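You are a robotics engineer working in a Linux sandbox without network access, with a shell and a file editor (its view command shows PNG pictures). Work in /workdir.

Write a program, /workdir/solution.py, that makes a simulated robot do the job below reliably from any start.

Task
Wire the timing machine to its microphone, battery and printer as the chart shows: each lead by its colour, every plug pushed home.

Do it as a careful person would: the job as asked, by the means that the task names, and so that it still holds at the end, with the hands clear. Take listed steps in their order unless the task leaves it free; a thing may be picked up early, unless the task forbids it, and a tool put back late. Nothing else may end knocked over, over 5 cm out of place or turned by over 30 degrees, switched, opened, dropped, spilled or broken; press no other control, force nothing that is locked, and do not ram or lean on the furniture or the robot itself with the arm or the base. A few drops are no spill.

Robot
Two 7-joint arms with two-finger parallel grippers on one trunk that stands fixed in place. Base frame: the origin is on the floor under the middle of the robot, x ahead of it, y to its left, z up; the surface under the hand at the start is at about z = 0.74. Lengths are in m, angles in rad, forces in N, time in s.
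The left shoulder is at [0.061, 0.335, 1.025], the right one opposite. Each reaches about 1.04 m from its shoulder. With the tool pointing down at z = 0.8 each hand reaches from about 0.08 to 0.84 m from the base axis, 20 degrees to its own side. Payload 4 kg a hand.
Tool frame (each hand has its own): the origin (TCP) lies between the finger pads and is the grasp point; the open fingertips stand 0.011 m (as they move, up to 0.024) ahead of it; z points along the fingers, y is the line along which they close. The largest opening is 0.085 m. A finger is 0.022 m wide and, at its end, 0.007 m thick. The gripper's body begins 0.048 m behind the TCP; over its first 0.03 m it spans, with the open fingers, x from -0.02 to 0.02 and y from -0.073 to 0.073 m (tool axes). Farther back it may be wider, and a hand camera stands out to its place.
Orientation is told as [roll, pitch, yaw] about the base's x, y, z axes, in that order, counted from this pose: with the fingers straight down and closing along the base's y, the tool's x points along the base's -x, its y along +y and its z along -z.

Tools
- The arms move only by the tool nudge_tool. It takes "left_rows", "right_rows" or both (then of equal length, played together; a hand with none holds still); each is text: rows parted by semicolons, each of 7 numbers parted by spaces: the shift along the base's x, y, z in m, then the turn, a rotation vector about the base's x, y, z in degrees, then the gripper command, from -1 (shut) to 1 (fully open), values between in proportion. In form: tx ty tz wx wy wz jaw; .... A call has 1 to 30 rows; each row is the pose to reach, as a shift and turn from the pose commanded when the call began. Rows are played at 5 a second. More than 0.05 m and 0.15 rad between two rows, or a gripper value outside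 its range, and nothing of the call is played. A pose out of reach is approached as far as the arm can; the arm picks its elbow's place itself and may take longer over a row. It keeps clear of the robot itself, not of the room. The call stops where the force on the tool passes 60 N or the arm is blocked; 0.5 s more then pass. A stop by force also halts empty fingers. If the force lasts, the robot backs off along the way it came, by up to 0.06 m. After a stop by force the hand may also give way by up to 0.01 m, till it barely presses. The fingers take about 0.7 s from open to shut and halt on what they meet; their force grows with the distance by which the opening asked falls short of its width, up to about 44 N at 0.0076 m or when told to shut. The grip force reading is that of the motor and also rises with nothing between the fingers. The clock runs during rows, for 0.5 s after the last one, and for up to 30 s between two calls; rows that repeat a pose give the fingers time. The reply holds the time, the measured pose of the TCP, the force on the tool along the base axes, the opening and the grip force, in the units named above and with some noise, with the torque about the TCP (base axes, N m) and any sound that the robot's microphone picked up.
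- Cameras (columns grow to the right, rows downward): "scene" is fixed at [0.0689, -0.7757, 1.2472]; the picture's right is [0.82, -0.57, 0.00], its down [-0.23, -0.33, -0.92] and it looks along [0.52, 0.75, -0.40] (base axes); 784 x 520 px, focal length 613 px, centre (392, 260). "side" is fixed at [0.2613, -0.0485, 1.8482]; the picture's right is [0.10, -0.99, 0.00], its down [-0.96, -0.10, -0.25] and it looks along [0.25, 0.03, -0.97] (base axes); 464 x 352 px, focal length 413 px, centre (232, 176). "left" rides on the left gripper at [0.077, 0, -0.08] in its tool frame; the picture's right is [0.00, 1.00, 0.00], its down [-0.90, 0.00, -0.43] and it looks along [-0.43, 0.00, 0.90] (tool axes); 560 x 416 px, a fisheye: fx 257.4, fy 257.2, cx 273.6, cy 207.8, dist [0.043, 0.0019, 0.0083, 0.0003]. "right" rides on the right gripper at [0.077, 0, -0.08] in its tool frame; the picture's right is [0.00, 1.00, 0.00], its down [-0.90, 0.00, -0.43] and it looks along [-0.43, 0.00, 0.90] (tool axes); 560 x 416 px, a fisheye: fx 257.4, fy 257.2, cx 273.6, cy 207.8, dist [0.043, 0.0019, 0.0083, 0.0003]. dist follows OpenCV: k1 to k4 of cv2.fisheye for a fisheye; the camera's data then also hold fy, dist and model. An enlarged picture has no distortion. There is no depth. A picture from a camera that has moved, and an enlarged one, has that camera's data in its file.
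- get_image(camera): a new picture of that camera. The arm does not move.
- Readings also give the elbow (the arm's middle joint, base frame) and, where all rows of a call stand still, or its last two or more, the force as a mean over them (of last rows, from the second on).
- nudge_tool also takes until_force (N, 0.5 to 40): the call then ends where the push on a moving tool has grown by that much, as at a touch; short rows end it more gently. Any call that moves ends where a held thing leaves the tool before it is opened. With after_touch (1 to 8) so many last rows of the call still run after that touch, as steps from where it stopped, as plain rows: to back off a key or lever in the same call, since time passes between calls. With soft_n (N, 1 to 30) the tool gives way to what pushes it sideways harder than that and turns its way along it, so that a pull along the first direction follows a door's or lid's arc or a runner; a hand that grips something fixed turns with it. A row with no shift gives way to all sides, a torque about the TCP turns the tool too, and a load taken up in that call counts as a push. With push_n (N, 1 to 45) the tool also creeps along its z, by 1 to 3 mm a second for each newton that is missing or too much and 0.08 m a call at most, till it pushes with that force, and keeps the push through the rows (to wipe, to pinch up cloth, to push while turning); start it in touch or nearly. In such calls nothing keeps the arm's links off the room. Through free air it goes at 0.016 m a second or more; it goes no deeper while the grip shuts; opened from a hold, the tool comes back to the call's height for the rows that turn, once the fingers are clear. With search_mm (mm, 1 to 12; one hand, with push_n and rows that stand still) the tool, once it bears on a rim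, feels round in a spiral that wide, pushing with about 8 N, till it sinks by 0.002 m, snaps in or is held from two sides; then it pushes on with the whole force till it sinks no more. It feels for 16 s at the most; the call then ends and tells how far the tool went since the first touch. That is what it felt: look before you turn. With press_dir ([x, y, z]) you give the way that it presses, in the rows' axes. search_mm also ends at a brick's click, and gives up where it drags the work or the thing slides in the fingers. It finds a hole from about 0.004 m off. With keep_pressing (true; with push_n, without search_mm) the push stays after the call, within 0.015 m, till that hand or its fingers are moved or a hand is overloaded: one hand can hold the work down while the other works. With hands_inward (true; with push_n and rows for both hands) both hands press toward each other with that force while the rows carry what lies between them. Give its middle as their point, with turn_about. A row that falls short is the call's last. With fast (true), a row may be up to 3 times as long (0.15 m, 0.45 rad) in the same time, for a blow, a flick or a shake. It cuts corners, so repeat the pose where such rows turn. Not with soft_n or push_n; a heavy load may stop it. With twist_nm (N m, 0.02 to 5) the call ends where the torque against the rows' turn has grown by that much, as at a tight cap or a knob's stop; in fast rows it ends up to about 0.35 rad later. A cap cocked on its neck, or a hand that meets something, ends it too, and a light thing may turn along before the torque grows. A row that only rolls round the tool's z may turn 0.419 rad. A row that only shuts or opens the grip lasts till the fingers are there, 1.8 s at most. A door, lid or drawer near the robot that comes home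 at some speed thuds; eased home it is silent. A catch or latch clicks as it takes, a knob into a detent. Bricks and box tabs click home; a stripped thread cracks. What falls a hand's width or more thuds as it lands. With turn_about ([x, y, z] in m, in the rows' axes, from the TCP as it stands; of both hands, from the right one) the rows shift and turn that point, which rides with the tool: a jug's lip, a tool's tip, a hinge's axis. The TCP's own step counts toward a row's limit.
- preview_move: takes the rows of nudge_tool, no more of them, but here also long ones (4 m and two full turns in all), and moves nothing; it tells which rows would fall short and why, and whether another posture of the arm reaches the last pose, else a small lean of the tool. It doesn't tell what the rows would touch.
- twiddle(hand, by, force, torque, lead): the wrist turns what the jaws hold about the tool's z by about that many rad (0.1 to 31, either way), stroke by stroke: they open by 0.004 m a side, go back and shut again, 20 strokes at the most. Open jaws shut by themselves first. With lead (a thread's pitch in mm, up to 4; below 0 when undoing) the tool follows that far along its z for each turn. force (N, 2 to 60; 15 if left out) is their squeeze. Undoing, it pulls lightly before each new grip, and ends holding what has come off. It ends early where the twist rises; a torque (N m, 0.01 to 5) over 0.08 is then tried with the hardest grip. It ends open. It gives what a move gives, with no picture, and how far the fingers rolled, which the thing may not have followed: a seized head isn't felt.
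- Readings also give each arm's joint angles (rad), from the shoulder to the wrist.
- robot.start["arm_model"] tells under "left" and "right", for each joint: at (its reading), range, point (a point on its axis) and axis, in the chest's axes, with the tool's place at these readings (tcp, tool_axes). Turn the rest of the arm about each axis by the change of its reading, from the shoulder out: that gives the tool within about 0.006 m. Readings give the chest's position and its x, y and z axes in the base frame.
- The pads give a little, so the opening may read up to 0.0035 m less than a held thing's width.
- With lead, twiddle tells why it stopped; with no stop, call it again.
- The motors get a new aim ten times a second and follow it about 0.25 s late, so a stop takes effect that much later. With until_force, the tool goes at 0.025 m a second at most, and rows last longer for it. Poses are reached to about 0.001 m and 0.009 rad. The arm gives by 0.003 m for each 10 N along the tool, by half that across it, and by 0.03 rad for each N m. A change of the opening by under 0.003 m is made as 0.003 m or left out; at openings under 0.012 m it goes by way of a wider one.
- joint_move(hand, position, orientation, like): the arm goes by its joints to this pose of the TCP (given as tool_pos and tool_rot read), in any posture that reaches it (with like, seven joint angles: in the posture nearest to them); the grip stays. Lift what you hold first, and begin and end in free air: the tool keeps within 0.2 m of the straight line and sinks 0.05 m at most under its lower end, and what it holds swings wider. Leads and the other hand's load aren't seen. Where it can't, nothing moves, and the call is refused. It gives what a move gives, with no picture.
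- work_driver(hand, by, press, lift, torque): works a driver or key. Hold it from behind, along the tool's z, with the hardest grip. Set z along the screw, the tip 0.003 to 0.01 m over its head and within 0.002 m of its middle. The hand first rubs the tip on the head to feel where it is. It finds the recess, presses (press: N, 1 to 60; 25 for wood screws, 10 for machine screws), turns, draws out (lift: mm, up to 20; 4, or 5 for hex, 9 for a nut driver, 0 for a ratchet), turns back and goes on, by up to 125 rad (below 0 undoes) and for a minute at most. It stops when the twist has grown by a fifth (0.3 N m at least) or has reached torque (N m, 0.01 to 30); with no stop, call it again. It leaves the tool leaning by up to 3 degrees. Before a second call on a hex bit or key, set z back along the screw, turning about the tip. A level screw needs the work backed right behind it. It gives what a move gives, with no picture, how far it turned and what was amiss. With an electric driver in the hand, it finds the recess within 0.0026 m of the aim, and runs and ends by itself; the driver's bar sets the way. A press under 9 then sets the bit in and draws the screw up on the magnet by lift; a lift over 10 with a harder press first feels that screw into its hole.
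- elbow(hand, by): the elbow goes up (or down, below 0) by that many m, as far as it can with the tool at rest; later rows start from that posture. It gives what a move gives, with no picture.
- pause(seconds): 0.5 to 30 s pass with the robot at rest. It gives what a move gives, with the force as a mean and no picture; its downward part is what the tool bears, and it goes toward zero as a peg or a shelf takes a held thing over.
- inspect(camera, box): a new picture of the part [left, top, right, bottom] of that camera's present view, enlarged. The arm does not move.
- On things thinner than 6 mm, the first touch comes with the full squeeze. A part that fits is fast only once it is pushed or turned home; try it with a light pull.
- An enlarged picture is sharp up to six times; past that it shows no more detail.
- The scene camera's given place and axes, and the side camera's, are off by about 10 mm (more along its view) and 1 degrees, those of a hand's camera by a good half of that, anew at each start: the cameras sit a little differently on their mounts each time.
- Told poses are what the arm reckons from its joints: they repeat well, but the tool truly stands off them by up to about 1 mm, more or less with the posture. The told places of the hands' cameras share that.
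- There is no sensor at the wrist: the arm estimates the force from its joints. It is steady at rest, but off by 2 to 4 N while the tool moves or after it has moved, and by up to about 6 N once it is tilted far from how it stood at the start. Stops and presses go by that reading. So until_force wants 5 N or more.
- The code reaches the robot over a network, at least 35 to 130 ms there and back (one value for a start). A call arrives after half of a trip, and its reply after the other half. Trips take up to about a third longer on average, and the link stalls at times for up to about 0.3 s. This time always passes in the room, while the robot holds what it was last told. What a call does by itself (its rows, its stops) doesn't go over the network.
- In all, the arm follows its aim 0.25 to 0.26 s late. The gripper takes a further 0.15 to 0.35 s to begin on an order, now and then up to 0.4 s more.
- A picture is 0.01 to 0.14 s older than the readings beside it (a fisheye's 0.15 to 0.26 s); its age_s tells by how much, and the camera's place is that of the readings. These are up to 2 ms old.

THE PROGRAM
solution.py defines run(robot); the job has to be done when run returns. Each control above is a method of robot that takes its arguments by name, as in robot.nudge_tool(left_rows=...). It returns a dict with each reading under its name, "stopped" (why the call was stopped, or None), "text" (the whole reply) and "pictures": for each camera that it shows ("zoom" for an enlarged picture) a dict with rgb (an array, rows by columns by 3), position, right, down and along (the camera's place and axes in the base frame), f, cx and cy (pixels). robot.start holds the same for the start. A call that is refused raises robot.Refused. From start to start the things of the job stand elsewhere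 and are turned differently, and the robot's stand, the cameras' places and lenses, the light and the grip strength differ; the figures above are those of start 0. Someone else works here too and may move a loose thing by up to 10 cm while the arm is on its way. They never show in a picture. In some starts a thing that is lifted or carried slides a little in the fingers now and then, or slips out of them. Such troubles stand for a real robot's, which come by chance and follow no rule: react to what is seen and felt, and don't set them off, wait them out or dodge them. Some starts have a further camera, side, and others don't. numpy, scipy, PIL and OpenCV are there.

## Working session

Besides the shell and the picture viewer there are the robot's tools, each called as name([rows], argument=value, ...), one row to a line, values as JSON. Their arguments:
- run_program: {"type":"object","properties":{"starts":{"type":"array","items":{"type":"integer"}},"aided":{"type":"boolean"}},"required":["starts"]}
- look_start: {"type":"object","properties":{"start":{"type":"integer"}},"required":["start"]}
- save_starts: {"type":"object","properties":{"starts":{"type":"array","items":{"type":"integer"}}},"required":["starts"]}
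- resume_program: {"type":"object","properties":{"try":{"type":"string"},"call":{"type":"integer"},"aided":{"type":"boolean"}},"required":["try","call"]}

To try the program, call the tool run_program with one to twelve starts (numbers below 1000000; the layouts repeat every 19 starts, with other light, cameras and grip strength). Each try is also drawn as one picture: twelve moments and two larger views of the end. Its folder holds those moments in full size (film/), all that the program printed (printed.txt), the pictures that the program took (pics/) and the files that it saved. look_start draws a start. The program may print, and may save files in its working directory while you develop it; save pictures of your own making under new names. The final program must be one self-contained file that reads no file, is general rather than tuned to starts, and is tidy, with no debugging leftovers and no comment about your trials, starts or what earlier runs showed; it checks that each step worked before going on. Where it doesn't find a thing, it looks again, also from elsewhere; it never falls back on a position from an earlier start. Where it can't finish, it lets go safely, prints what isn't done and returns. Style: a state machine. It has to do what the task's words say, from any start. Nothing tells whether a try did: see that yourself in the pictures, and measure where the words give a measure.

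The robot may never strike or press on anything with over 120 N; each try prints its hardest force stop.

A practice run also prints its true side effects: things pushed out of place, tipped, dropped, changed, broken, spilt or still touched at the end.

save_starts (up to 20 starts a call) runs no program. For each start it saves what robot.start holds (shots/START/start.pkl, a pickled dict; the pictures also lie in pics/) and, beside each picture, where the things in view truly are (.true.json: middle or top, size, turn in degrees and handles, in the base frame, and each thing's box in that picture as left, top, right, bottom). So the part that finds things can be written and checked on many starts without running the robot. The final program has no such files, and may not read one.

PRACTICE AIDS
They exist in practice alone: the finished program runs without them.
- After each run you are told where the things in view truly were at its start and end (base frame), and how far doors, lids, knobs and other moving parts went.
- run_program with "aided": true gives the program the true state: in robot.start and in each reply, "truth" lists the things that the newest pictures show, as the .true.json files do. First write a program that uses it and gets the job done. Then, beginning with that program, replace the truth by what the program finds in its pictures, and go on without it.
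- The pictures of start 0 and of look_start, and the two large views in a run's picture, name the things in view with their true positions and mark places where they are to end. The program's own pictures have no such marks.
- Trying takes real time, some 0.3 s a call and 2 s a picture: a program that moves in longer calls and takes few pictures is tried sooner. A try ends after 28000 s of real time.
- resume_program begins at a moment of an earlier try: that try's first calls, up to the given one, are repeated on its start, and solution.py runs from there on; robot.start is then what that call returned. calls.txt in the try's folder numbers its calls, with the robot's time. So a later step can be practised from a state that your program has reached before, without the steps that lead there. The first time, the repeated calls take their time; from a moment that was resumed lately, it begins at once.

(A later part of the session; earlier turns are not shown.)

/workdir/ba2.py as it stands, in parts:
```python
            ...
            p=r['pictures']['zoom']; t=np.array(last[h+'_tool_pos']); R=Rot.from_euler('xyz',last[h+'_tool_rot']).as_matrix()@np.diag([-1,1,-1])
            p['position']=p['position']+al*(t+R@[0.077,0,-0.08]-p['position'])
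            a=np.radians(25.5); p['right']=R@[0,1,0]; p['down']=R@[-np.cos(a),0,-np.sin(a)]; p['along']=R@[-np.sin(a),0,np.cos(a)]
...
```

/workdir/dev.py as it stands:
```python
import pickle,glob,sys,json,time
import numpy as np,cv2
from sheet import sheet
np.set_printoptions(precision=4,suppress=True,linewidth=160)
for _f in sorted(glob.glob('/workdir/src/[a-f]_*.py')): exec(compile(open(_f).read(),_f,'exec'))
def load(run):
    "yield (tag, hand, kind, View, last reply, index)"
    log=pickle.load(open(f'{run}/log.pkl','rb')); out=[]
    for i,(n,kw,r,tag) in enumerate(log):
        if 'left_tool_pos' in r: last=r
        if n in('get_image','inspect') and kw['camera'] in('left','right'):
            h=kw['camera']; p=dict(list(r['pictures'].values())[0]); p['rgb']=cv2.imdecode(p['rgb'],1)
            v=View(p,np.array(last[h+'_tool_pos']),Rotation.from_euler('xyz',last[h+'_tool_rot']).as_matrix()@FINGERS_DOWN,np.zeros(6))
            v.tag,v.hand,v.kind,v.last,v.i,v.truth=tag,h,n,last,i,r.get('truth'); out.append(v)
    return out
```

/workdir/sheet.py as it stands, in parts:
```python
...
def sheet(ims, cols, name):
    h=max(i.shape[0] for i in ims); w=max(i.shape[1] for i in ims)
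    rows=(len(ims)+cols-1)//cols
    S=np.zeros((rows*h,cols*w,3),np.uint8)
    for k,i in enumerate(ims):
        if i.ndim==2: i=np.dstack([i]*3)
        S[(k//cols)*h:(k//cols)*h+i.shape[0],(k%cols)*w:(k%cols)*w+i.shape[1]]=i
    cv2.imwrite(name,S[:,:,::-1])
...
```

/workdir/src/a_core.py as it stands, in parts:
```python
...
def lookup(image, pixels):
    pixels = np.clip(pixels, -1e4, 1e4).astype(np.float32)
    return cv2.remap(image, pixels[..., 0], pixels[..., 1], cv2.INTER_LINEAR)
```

View /workdir/v/lead1.png

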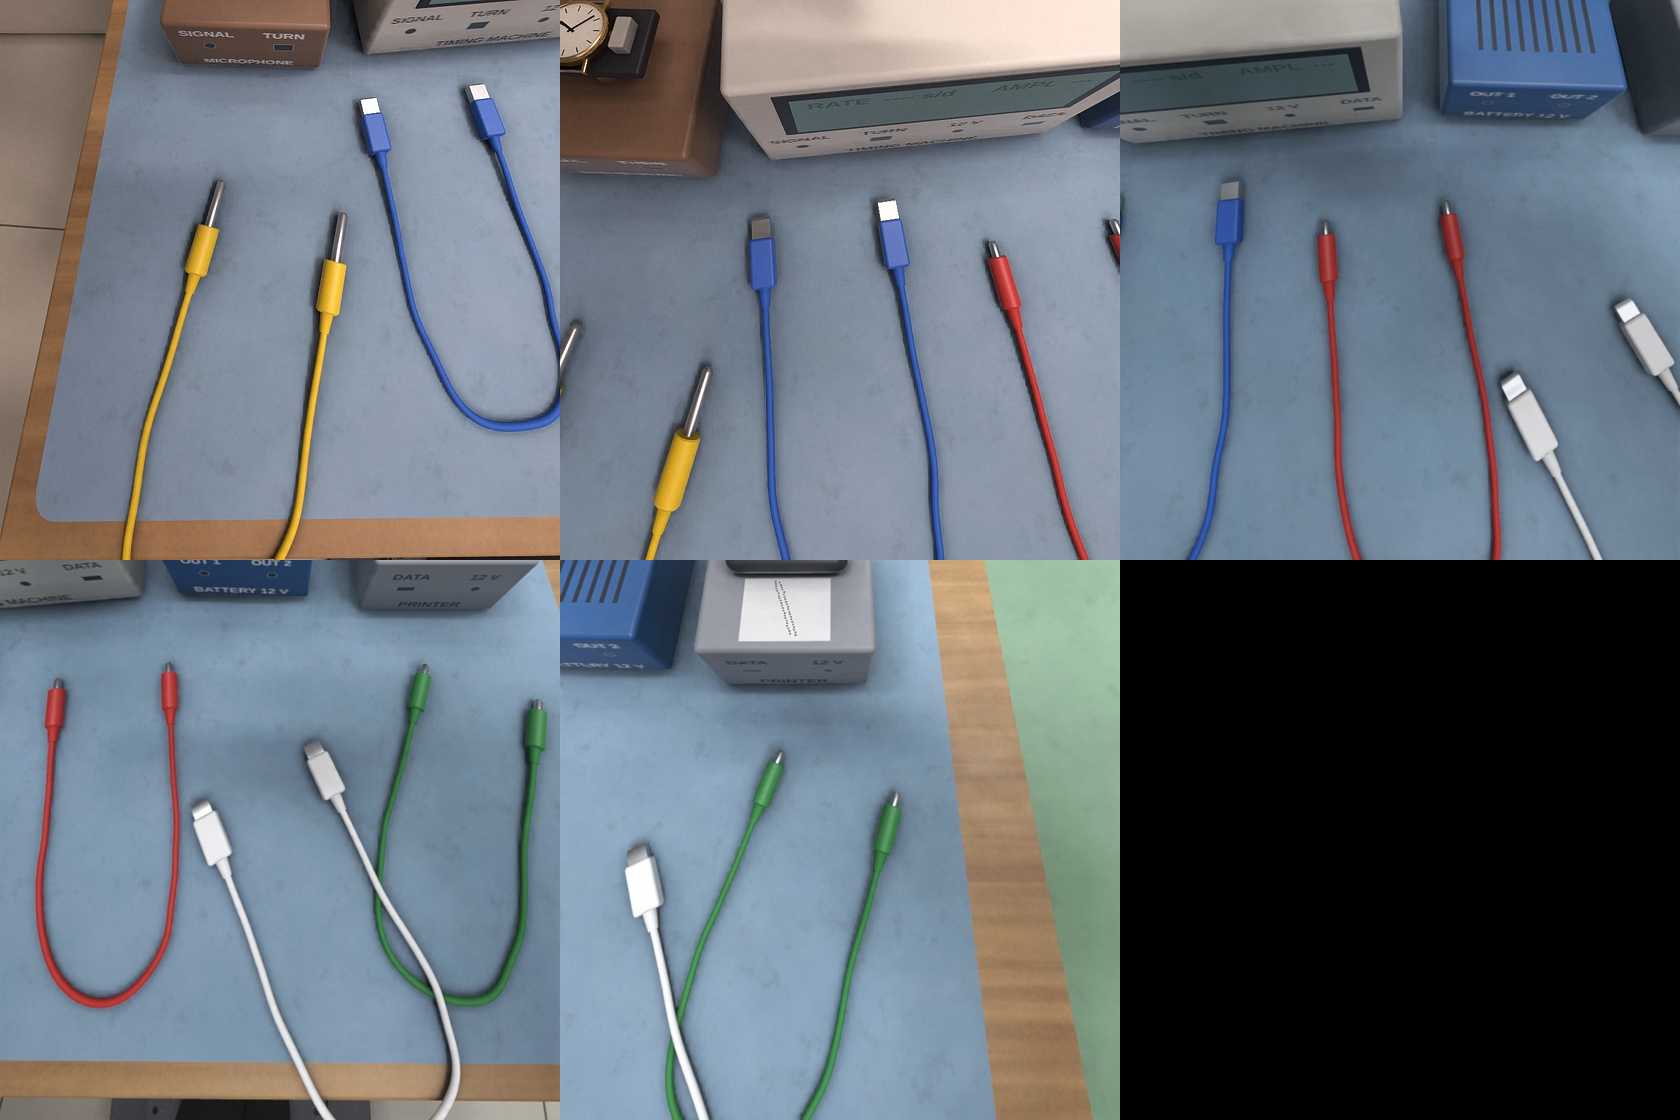

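View /workdir/start0/pics/000_scene.png

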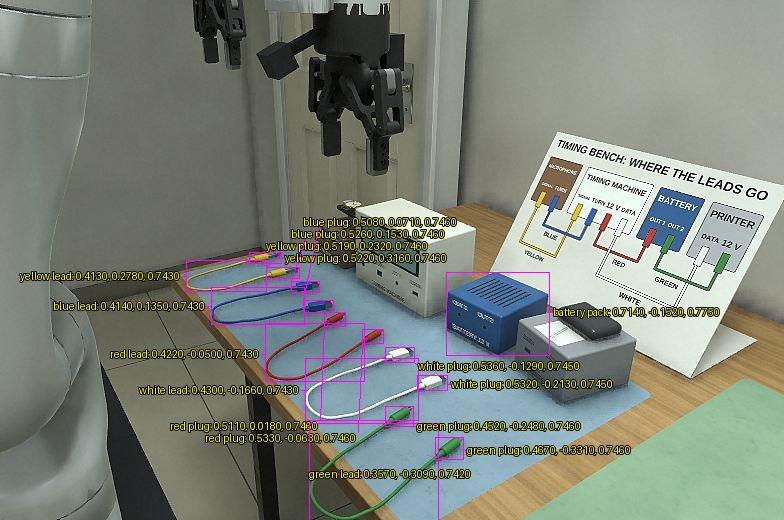

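```bash
cd /workdir; ls v; cat > t7.py <<'E'
from dev import *
ims=[]
for s in range(19):
    d=pickle.load(open(f'shots/{s}/start.pkl','rb'))
    p=d['pictures']['scene']
    X,Y=np.meshgrid(np.arange(0.80,0.15,-0.0016),np.arange(0.5,-0.5,-0.0016),indexing='ij')
    P=np.stack([X,Y,np.full_like(X,0.744)],-1)-np.array(p['position'])
    c=P@np.array([p['right'],p['down'],p['along']]).T
    uv=np.stack([p['f']*c[...,0]/c[...,2]+p['cx'],p['f']*c[...,1]/c[...,2]+p['cy']],-1)
    im=lookup(p['rgb'],uv); cv2.putText(im,str(s),(10,30),0,1,(255,0,0),2); ims.append(im)
sheet(ims[:9],3,'v/top0.png'); sheet(ims[9:],3,'v/top1.png')
E
python t7.py
```

```text
a.png
b.png
lead1.png
lead2.png
scene0.png
scene1.png
scene2.png
scene3.png
side.png
```

View /workdir/v/top0.png

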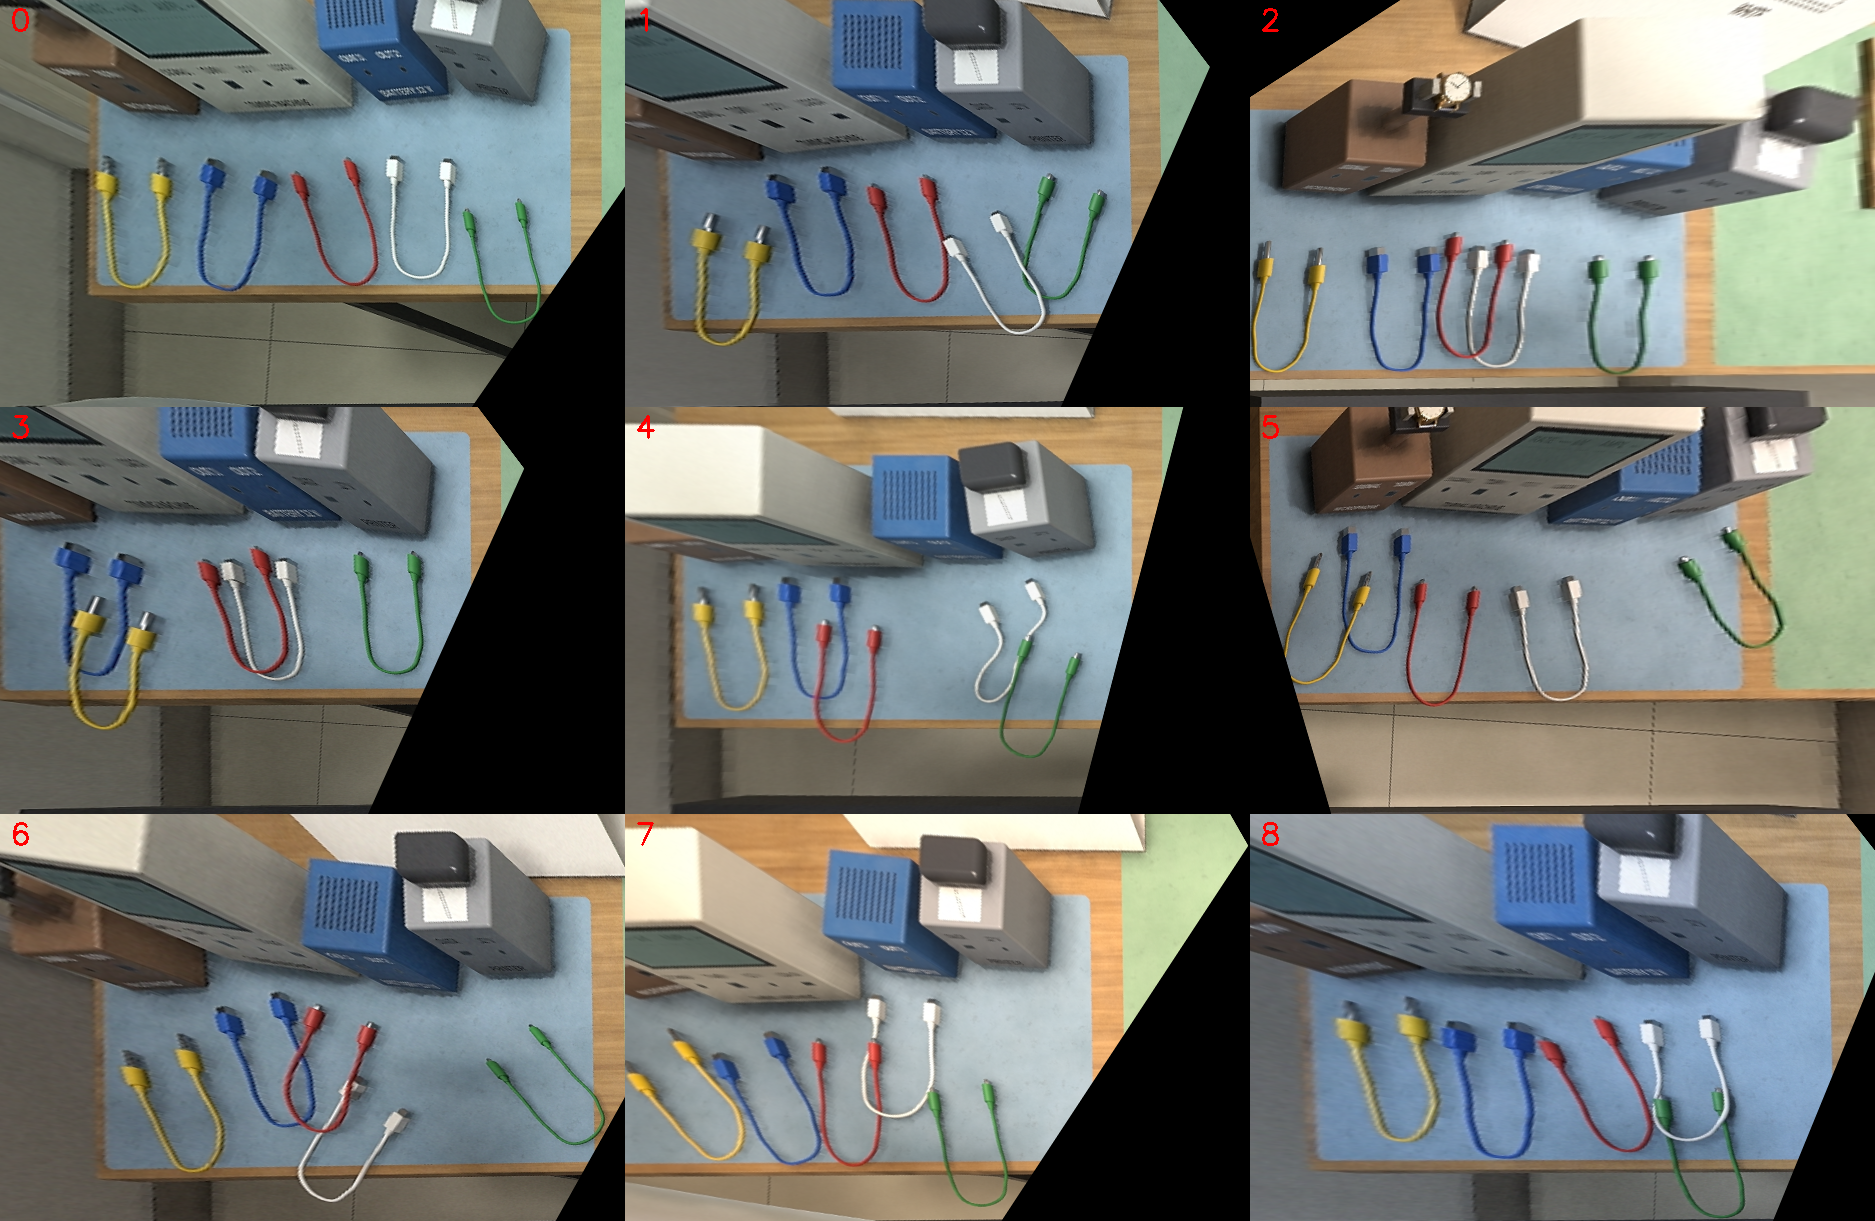

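View /workdir/v/top1.png

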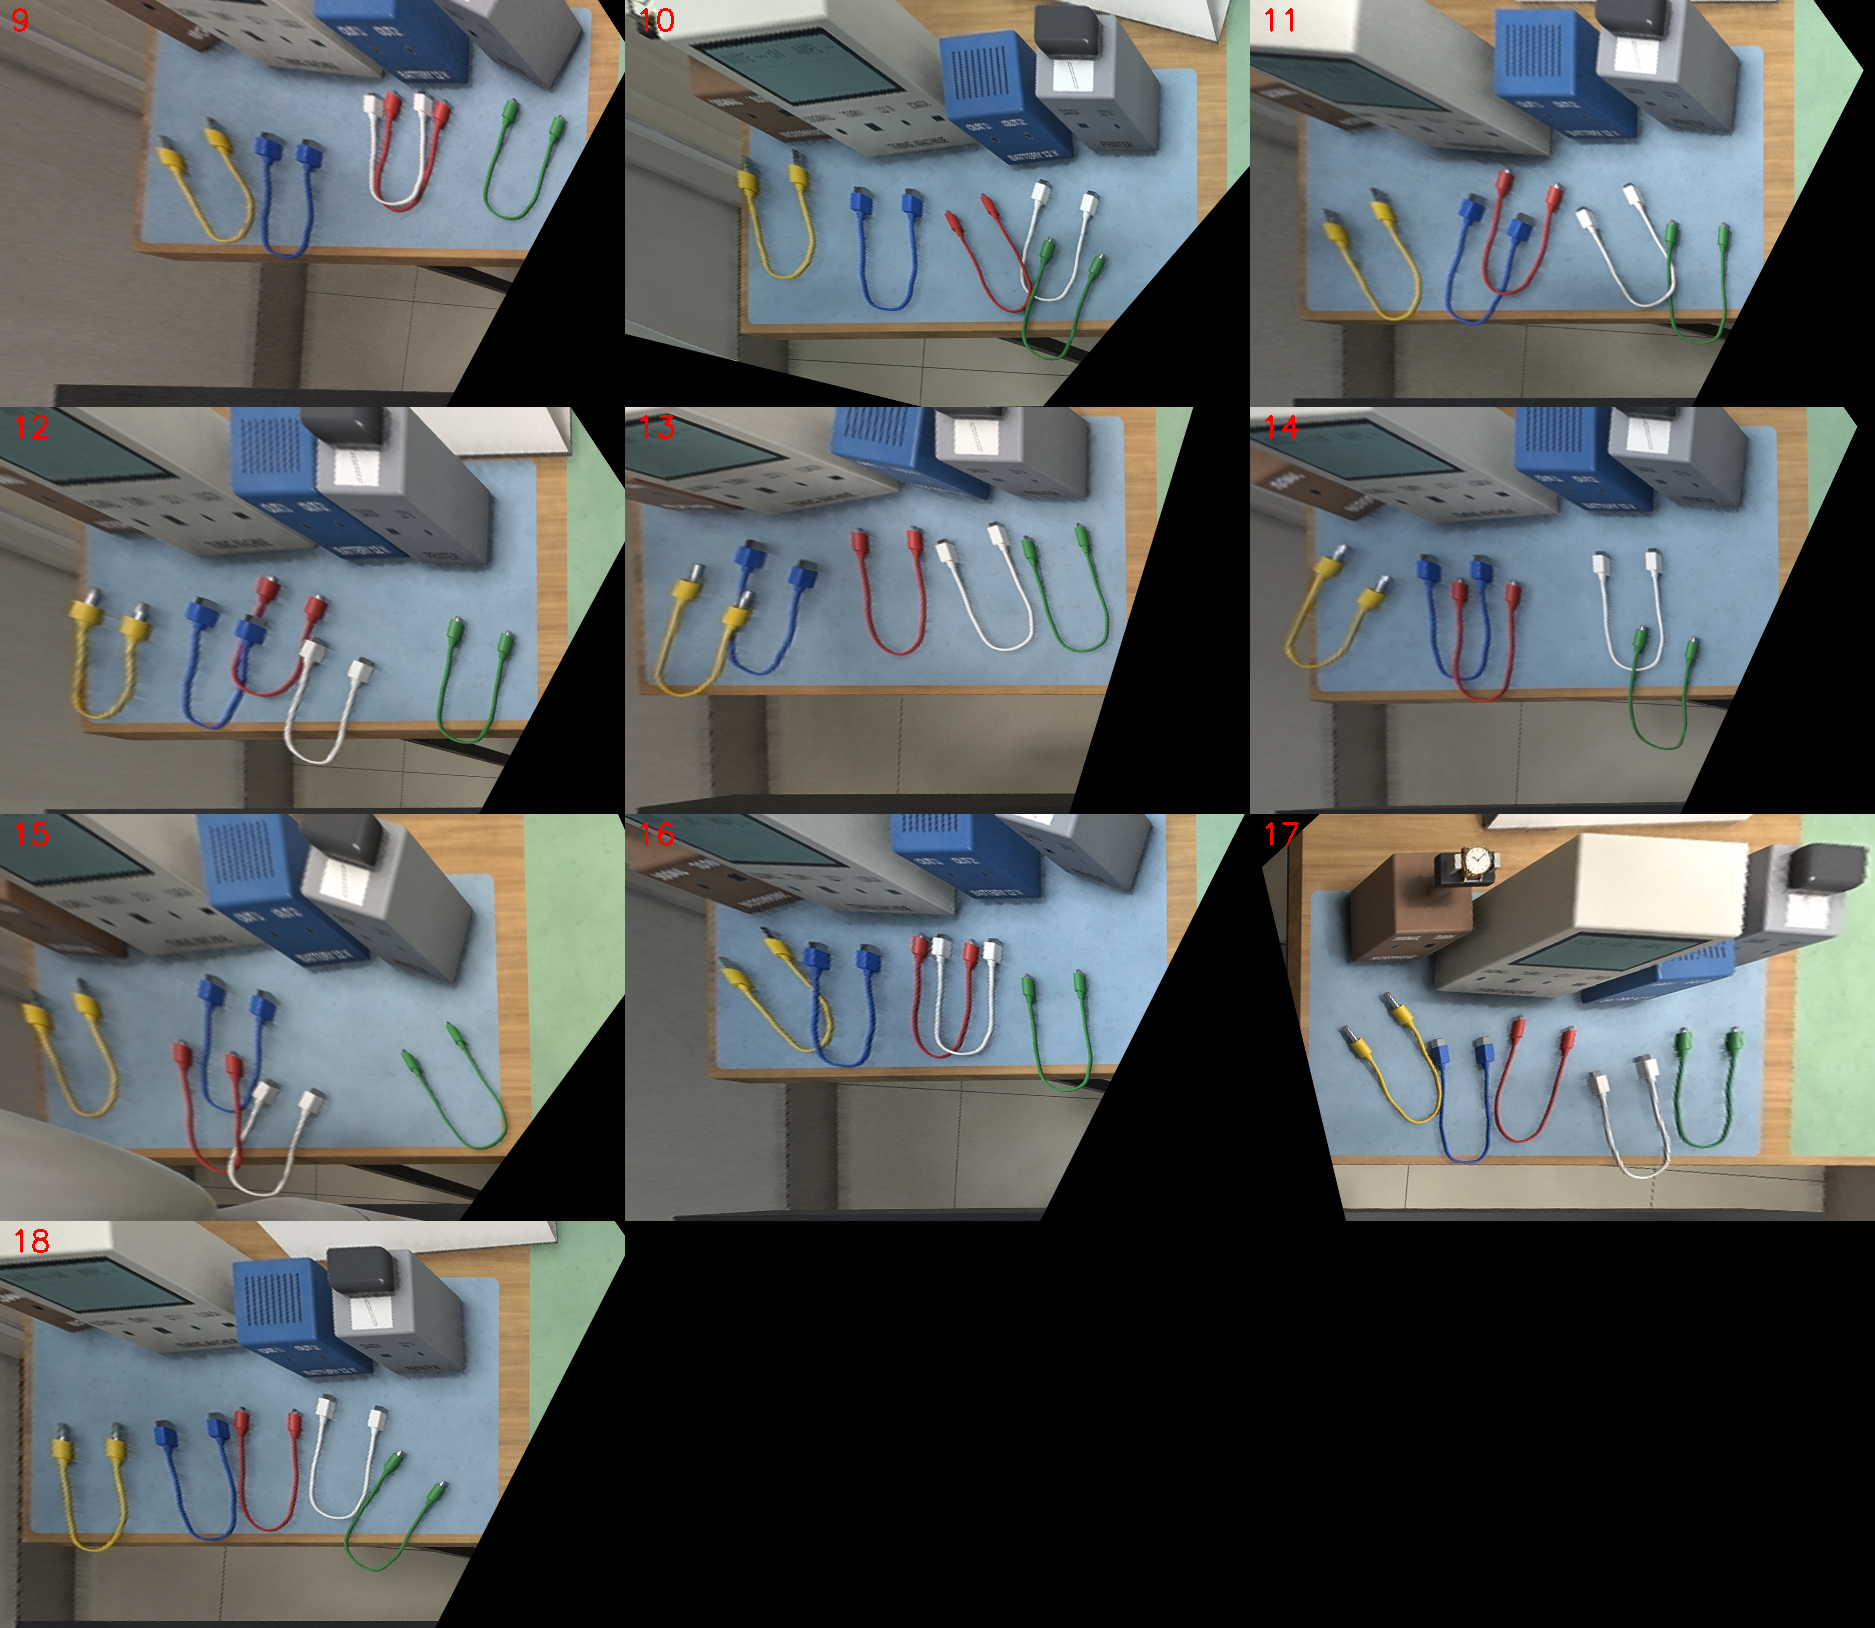

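```bash
cd /workdir; ls runs/004_start0 runs/005_start1; cat > t8.py <<'E'
from dev import *
log=pickle.load(open('runs/004_start0/log.pkl','rb'))
ims=[]
for i,(tag,r) in enumerate(log):
    if 'pictures' in r and r['pictures']:
        for c,p in r['pictures'].items():
            print(i,tag,c,p['rgb'].shape,round(p['f']))
E
python t8.py
```

```text
runs/004_start0:
calls.txt
film
film.png
log.pkl
pics
printed.txt
solution.py

runs/005_start1:
calls.txt
film
film.png
log.pkl
pics
printed.txt
solution.py
0 pic scene (520, 784, 3) 613
7 held right (416, 560, 3) 257
8 held zoom (560, 560, 3) 1523
12 front right (416, 560, 3) 257
13 front zoom (560, 560, 3) 1523
30 in right (416, 560, 3) 257
31 in zoom (560, 560, 3) 1523
35 after right (416, 560, 3) 257
36 after zoom (560, 560, 3) 901
38 pic scene (520, 784, 3) 613
45 held right (416, 560, 3) 257
46 held zoom (560, 560, 3) 1523
50 front right (416, 560, 3) 257
51 front zoom (560, 560, 3) 1523
68 in right (416, 560, 3) 257
69 in zoom (560, 560, 3) 1523
73 after right (416, 560, 3) 257
74 after zoom (560, 560, 3) 901
76 pic scene (520, 784, 3) 613
83 held right (416, 560, 3) 257
84 held zoom (560, 560, 3) 1523
88 front right (416, 560, 3) 257
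89 front zoom (560, 560, 3) 1523
106 in right (416, 560, 3) 257
107 in zoom (560, 560, 3) 1523
111 after right (416, 560, 3) 257
112 after zoom (560, 560, 3) 901
115 pic scene (520, 784, 3) 613
122 held left (416, 560, 3) 257
123 held zoom (560, 560, 3) 1523
127 front left (416, 560, 3) 257
128 front zoom (560, 560, 3) 1523
159 in left (416, 560, 3) 257
160 in zoom (560, 560, 3) 1523
164 after left (416, 560, 3) 257
165 after zoom (560, 560, 3) 901
```

```bash
cd /workdir; cat > t9.py <<'E'
from dev import *
for c in ('white','blue'):
    ims=[]
    for s in range(1,10):
        V=[v for v in load(f'runs/005_start{s}') if v.tag=='plug '+c]
        ims+= [cv2.resize(v.rgb[::-1,::-1][100:460,100:460],(300,300),interpolation=cv2.INTER_AREA) for v in V]
    sheet(ims,6,f'v/{c}.png')
E
python t9.py
```

```text
(no output)
```

View /workdir/v/white.png

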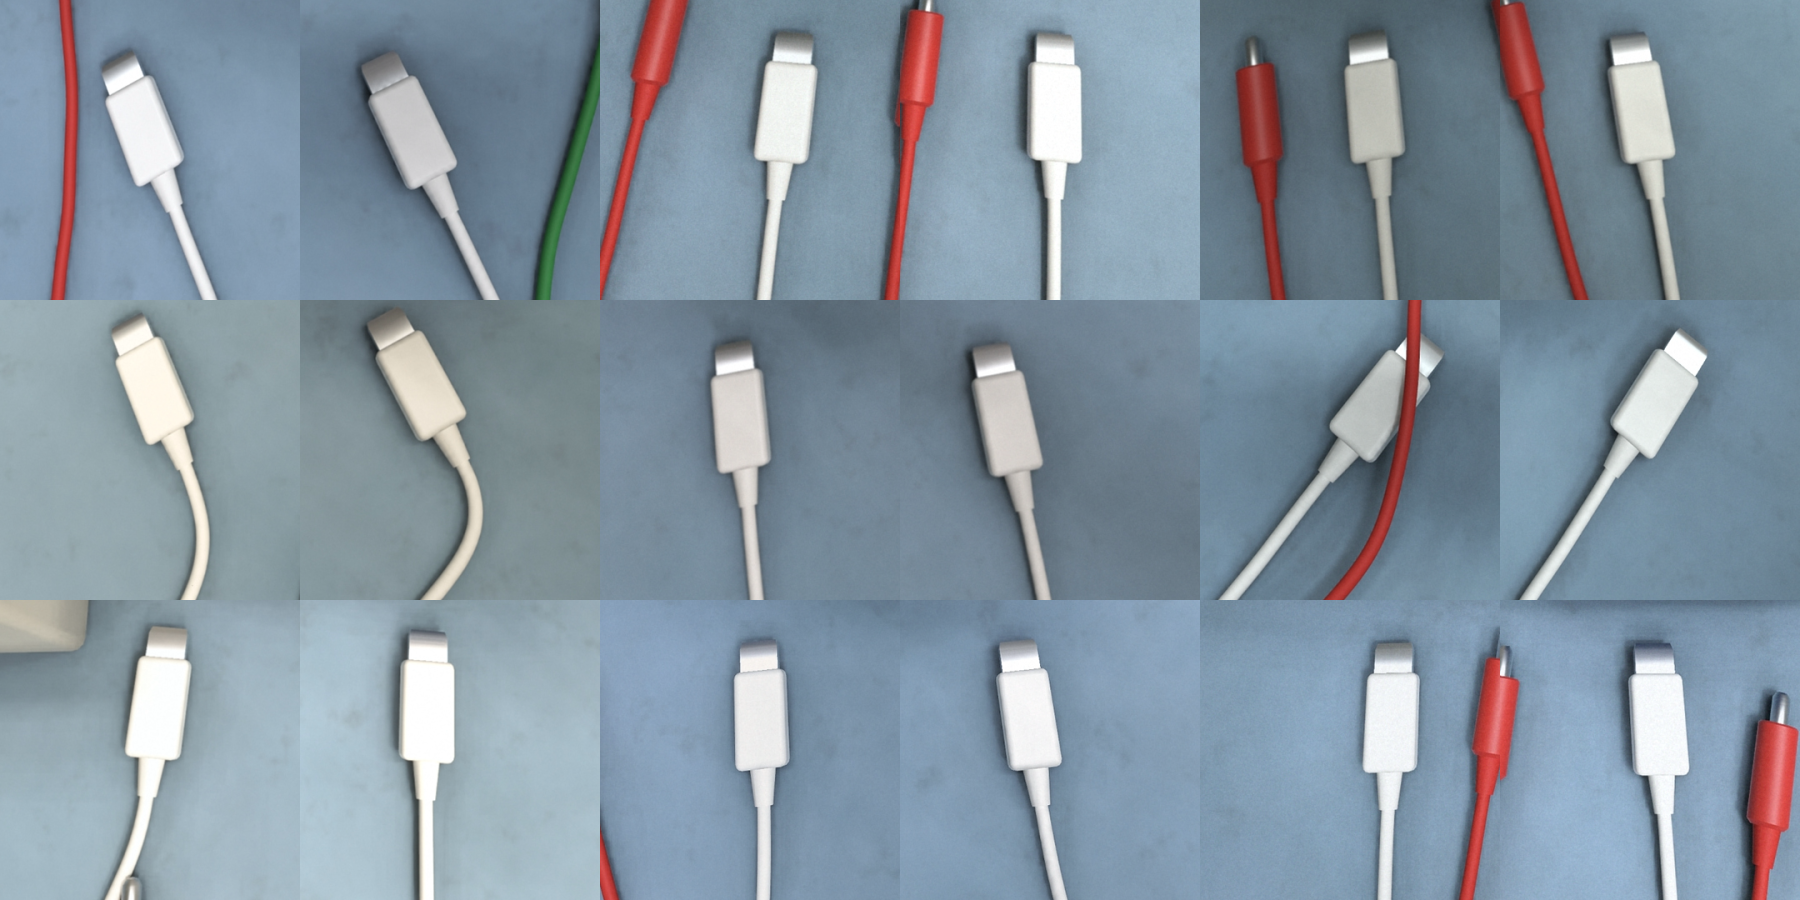

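```bash
cd /workdir; cat > t8.py <<'E'
from dev import *
log=pickle.load(open('runs/004_start0/log.pkl','rb'))
ims=[]
for i in (12,13,31,88,89,107,127,128,160):
    p=list(log[i][1]['pictures'].values())[0]; ims.append(p['rgb'][::-1,::-1])
sheet(ims,3,'v/a.png')
E
python t8.py
```

```text
(no output)
```

View /workdir/v/a.png

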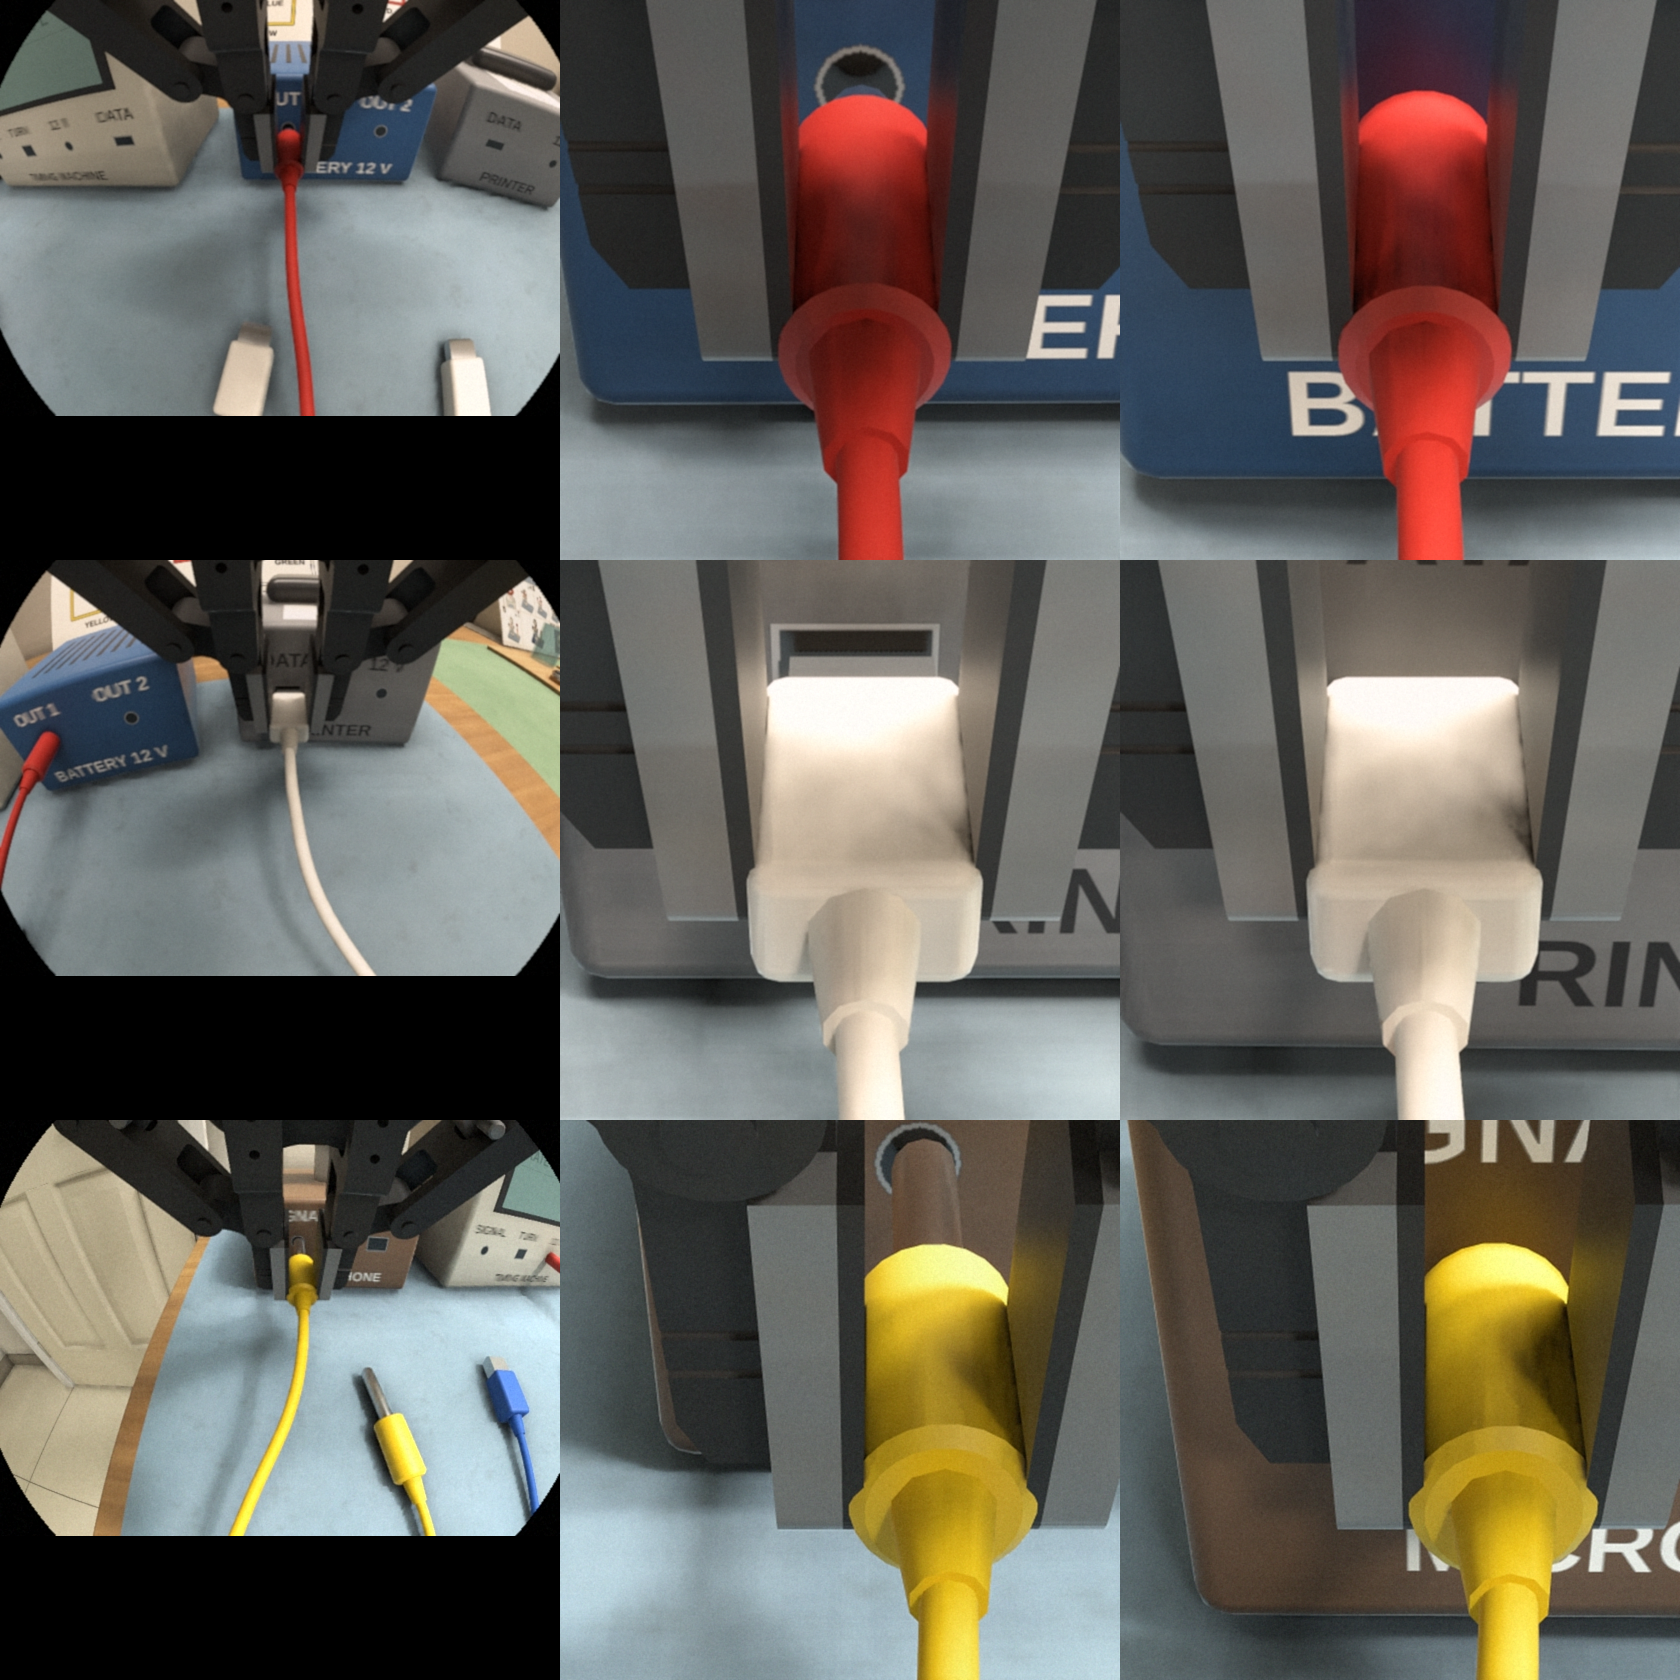

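```bash
cd /workdir; cat > t9.py <<'E'
from dev import *
for c in ('yellow','blue','red','green','white'):
    print(c)
    for s in range(1,10):
        V=[v for v in load(f'runs/005_start{s}') if v.tag=='plug '+c]
        v=V[0]
        im=v.rgb.astype(float); mat=np.median(im.reshape(-1,3),0)
        L=np.log(im+4)-np.log(mat+4)
        a=L[...,0]-L[...,1]; b=L[...,2]-L[...,1]; l=L.mean(-1)
        sc={'yellow':-b,'blue':b-a,'red':a,'green':-a-b,'white':l}[c]
        sc=cv2.blur(sc,(25,25))[180:380,180:380]; i,j=np.unravel_index(sc.argmax(),sc.shape); i+=180;j+=180
        f=lambda x:np.median(x[i-10:i+10,j-10:j+10])
        print('  ',s,mat,np.median(im[i-10:i+10,j-10:j+10].reshape(-1,3),0),'%.2f %.2f %.2f'%(f(a),f(b),f(l)))
E
python t9.py
```

```text
yellow
   1 [102. 111. 123.] [168. 129.  24.] 0.34 -1.59 -0.29
   2 [128. 139. 148.] [224. 182.  39.] 0.28 -1.53 -0.15
   3 [ 96. 119. 136.] [187.5 161.   35. ] 0.35 -1.57 -0.11
   4 [118. 133. 142.] [225. 184.  40.] 0.31 -1.53 -0.08
   5 [109. 107. 109.] [208.5 148.   27. ] 0.32 -1.61 -0.11
   6 [107. 123. 137.] [208. 172.  38.] 0.33 -1.53 -0.08
   7 [117. 127. 129.] [230. 180.  36.] 0.32 -1.51 -0.06
   8 [114. 139. 163.] [217. 189.  50.] 0.33 -1.44 -0.07
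   9 [127. 146. 163.] [229. 194.  49.] 0.30 -1.42 -0.09
blue
   1 [102. 113. 127.] [ 46.  78. 152.] -0.40 0.53 -0.31
   2 [142. 163. 178.] [ 64. 112. 206.] -0.39 0.50 -0.33
   3 [ 88. 109. 125.] [ 37.  75. 148.] -0.42 0.52 -0.34
   4 [110. 126. 136.] [ 51.  92. 171.] -0.42 0.52 -0.27
   5 [110. 111. 113.] [ 50.   76.  136.5] -0.40 0.53 -0.31
   6 [103. 121. 136.] [ 47.   84.  161.5] -0.38 0.51 -0.30
   7 [122. 136. 141.] [ 52.  87. 156.] -0.38 0.53 -0.38
   8 [115. 141. 167.] [ 52.   99.  198.5] -0.41 0.50 -0.31
   9 [138. 162. 183.] [ 61. 111. 211.] -0.39 0.50 -0.34
red
   1 [105. 126. 147.] [168.  52.  50.] 1.30 -0.18 -0.48
   2 [129. 152. 169.] [205.  66.  60.] 1.25 -0.19 -0.44
   3 [ 98. 118. 131.] [150.  45.  40.] 1.32 -0.20 -0.54
   4 [106. 120. 128.] [166.  49.  42.] 1.29 -0.20 -0.49
   5 [101. 117. 131.] [153.  46.  42.] 1.28 -0.19 -0.52
   6 [115. 139. 161.] [178.  58.  55.] 1.26 -0.20 -0.48
   7 [154. 171. 184.] [236.   75.   65.5] 1.22 -0.20 -0.45
   8 [125. 149. 174.] [186.5  59.   58. ] 1.27 -0.17 -0.52
   9 [116. 139. 158.] [191.  61.  58.] 1.27 -0.17 -0.42
green
   1 [115. 138. 158.] [ 59.5 129.   70. ] -0.56 -0.71 -0.49
   2 [144. 170. 187.] [ 73. 154.  82.] -0.56 -0.70 -0.52
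   3 [123. 149. 163.] [ 62. 133.  70.] -0.54 -0.70 -0.53
   4 [131. 147. 153.] [ 62.5 126.5  62. ] -0.57 -0.72 -0.57
   5 [130. 151. 167.] [ 63. 130.  69.] -0.55 -0.71 -0.56
   6 [125. 154. 172.] [ 62. 132.  72.] -0.53 -0.69 -0.56
   7 [163. 184. 194.] [ 84. 168.  85.] -0.54 -0.70 -0.51
   8 [126. 149. 171.] [ 63. 136.  75.] -0.57 -0.70 -0.52
   9 [145. 174. 198.] [ 75. 159.  89.] -0.55 -0.69 -0.50
white
   1 [131. 155. 177.] [246. 246. 247.] 0.17 -0.12 0.46
   2 [128. 149. 165.] [242. 245. 242.] 0.13 -0.11 0.49
   3 [ 93. 110. 121.] [186. 188. 179.] 0.16 -0.14 0.53
   4 [147. 166. 172.] [255. 249. 236.] 0.14 -0.09 0.42
   5 [114. 133. 149.] [242.5 243.  244.5] 0.15 -0.11 0.60
   6 [113. 136. 155.] [194. 199. 198.] 0.15 -0.14 0.38
   7 [161. 179. 187.] [253. 255. 255.] 0.10 -0.04 0.37
   8 [125. 148. 170.] [239. 237. 237.] 0.17 -0.14 0.47
   9 [129. 153. 175.] [242. 246. 248.] 0.15 -0.13 0.47
```

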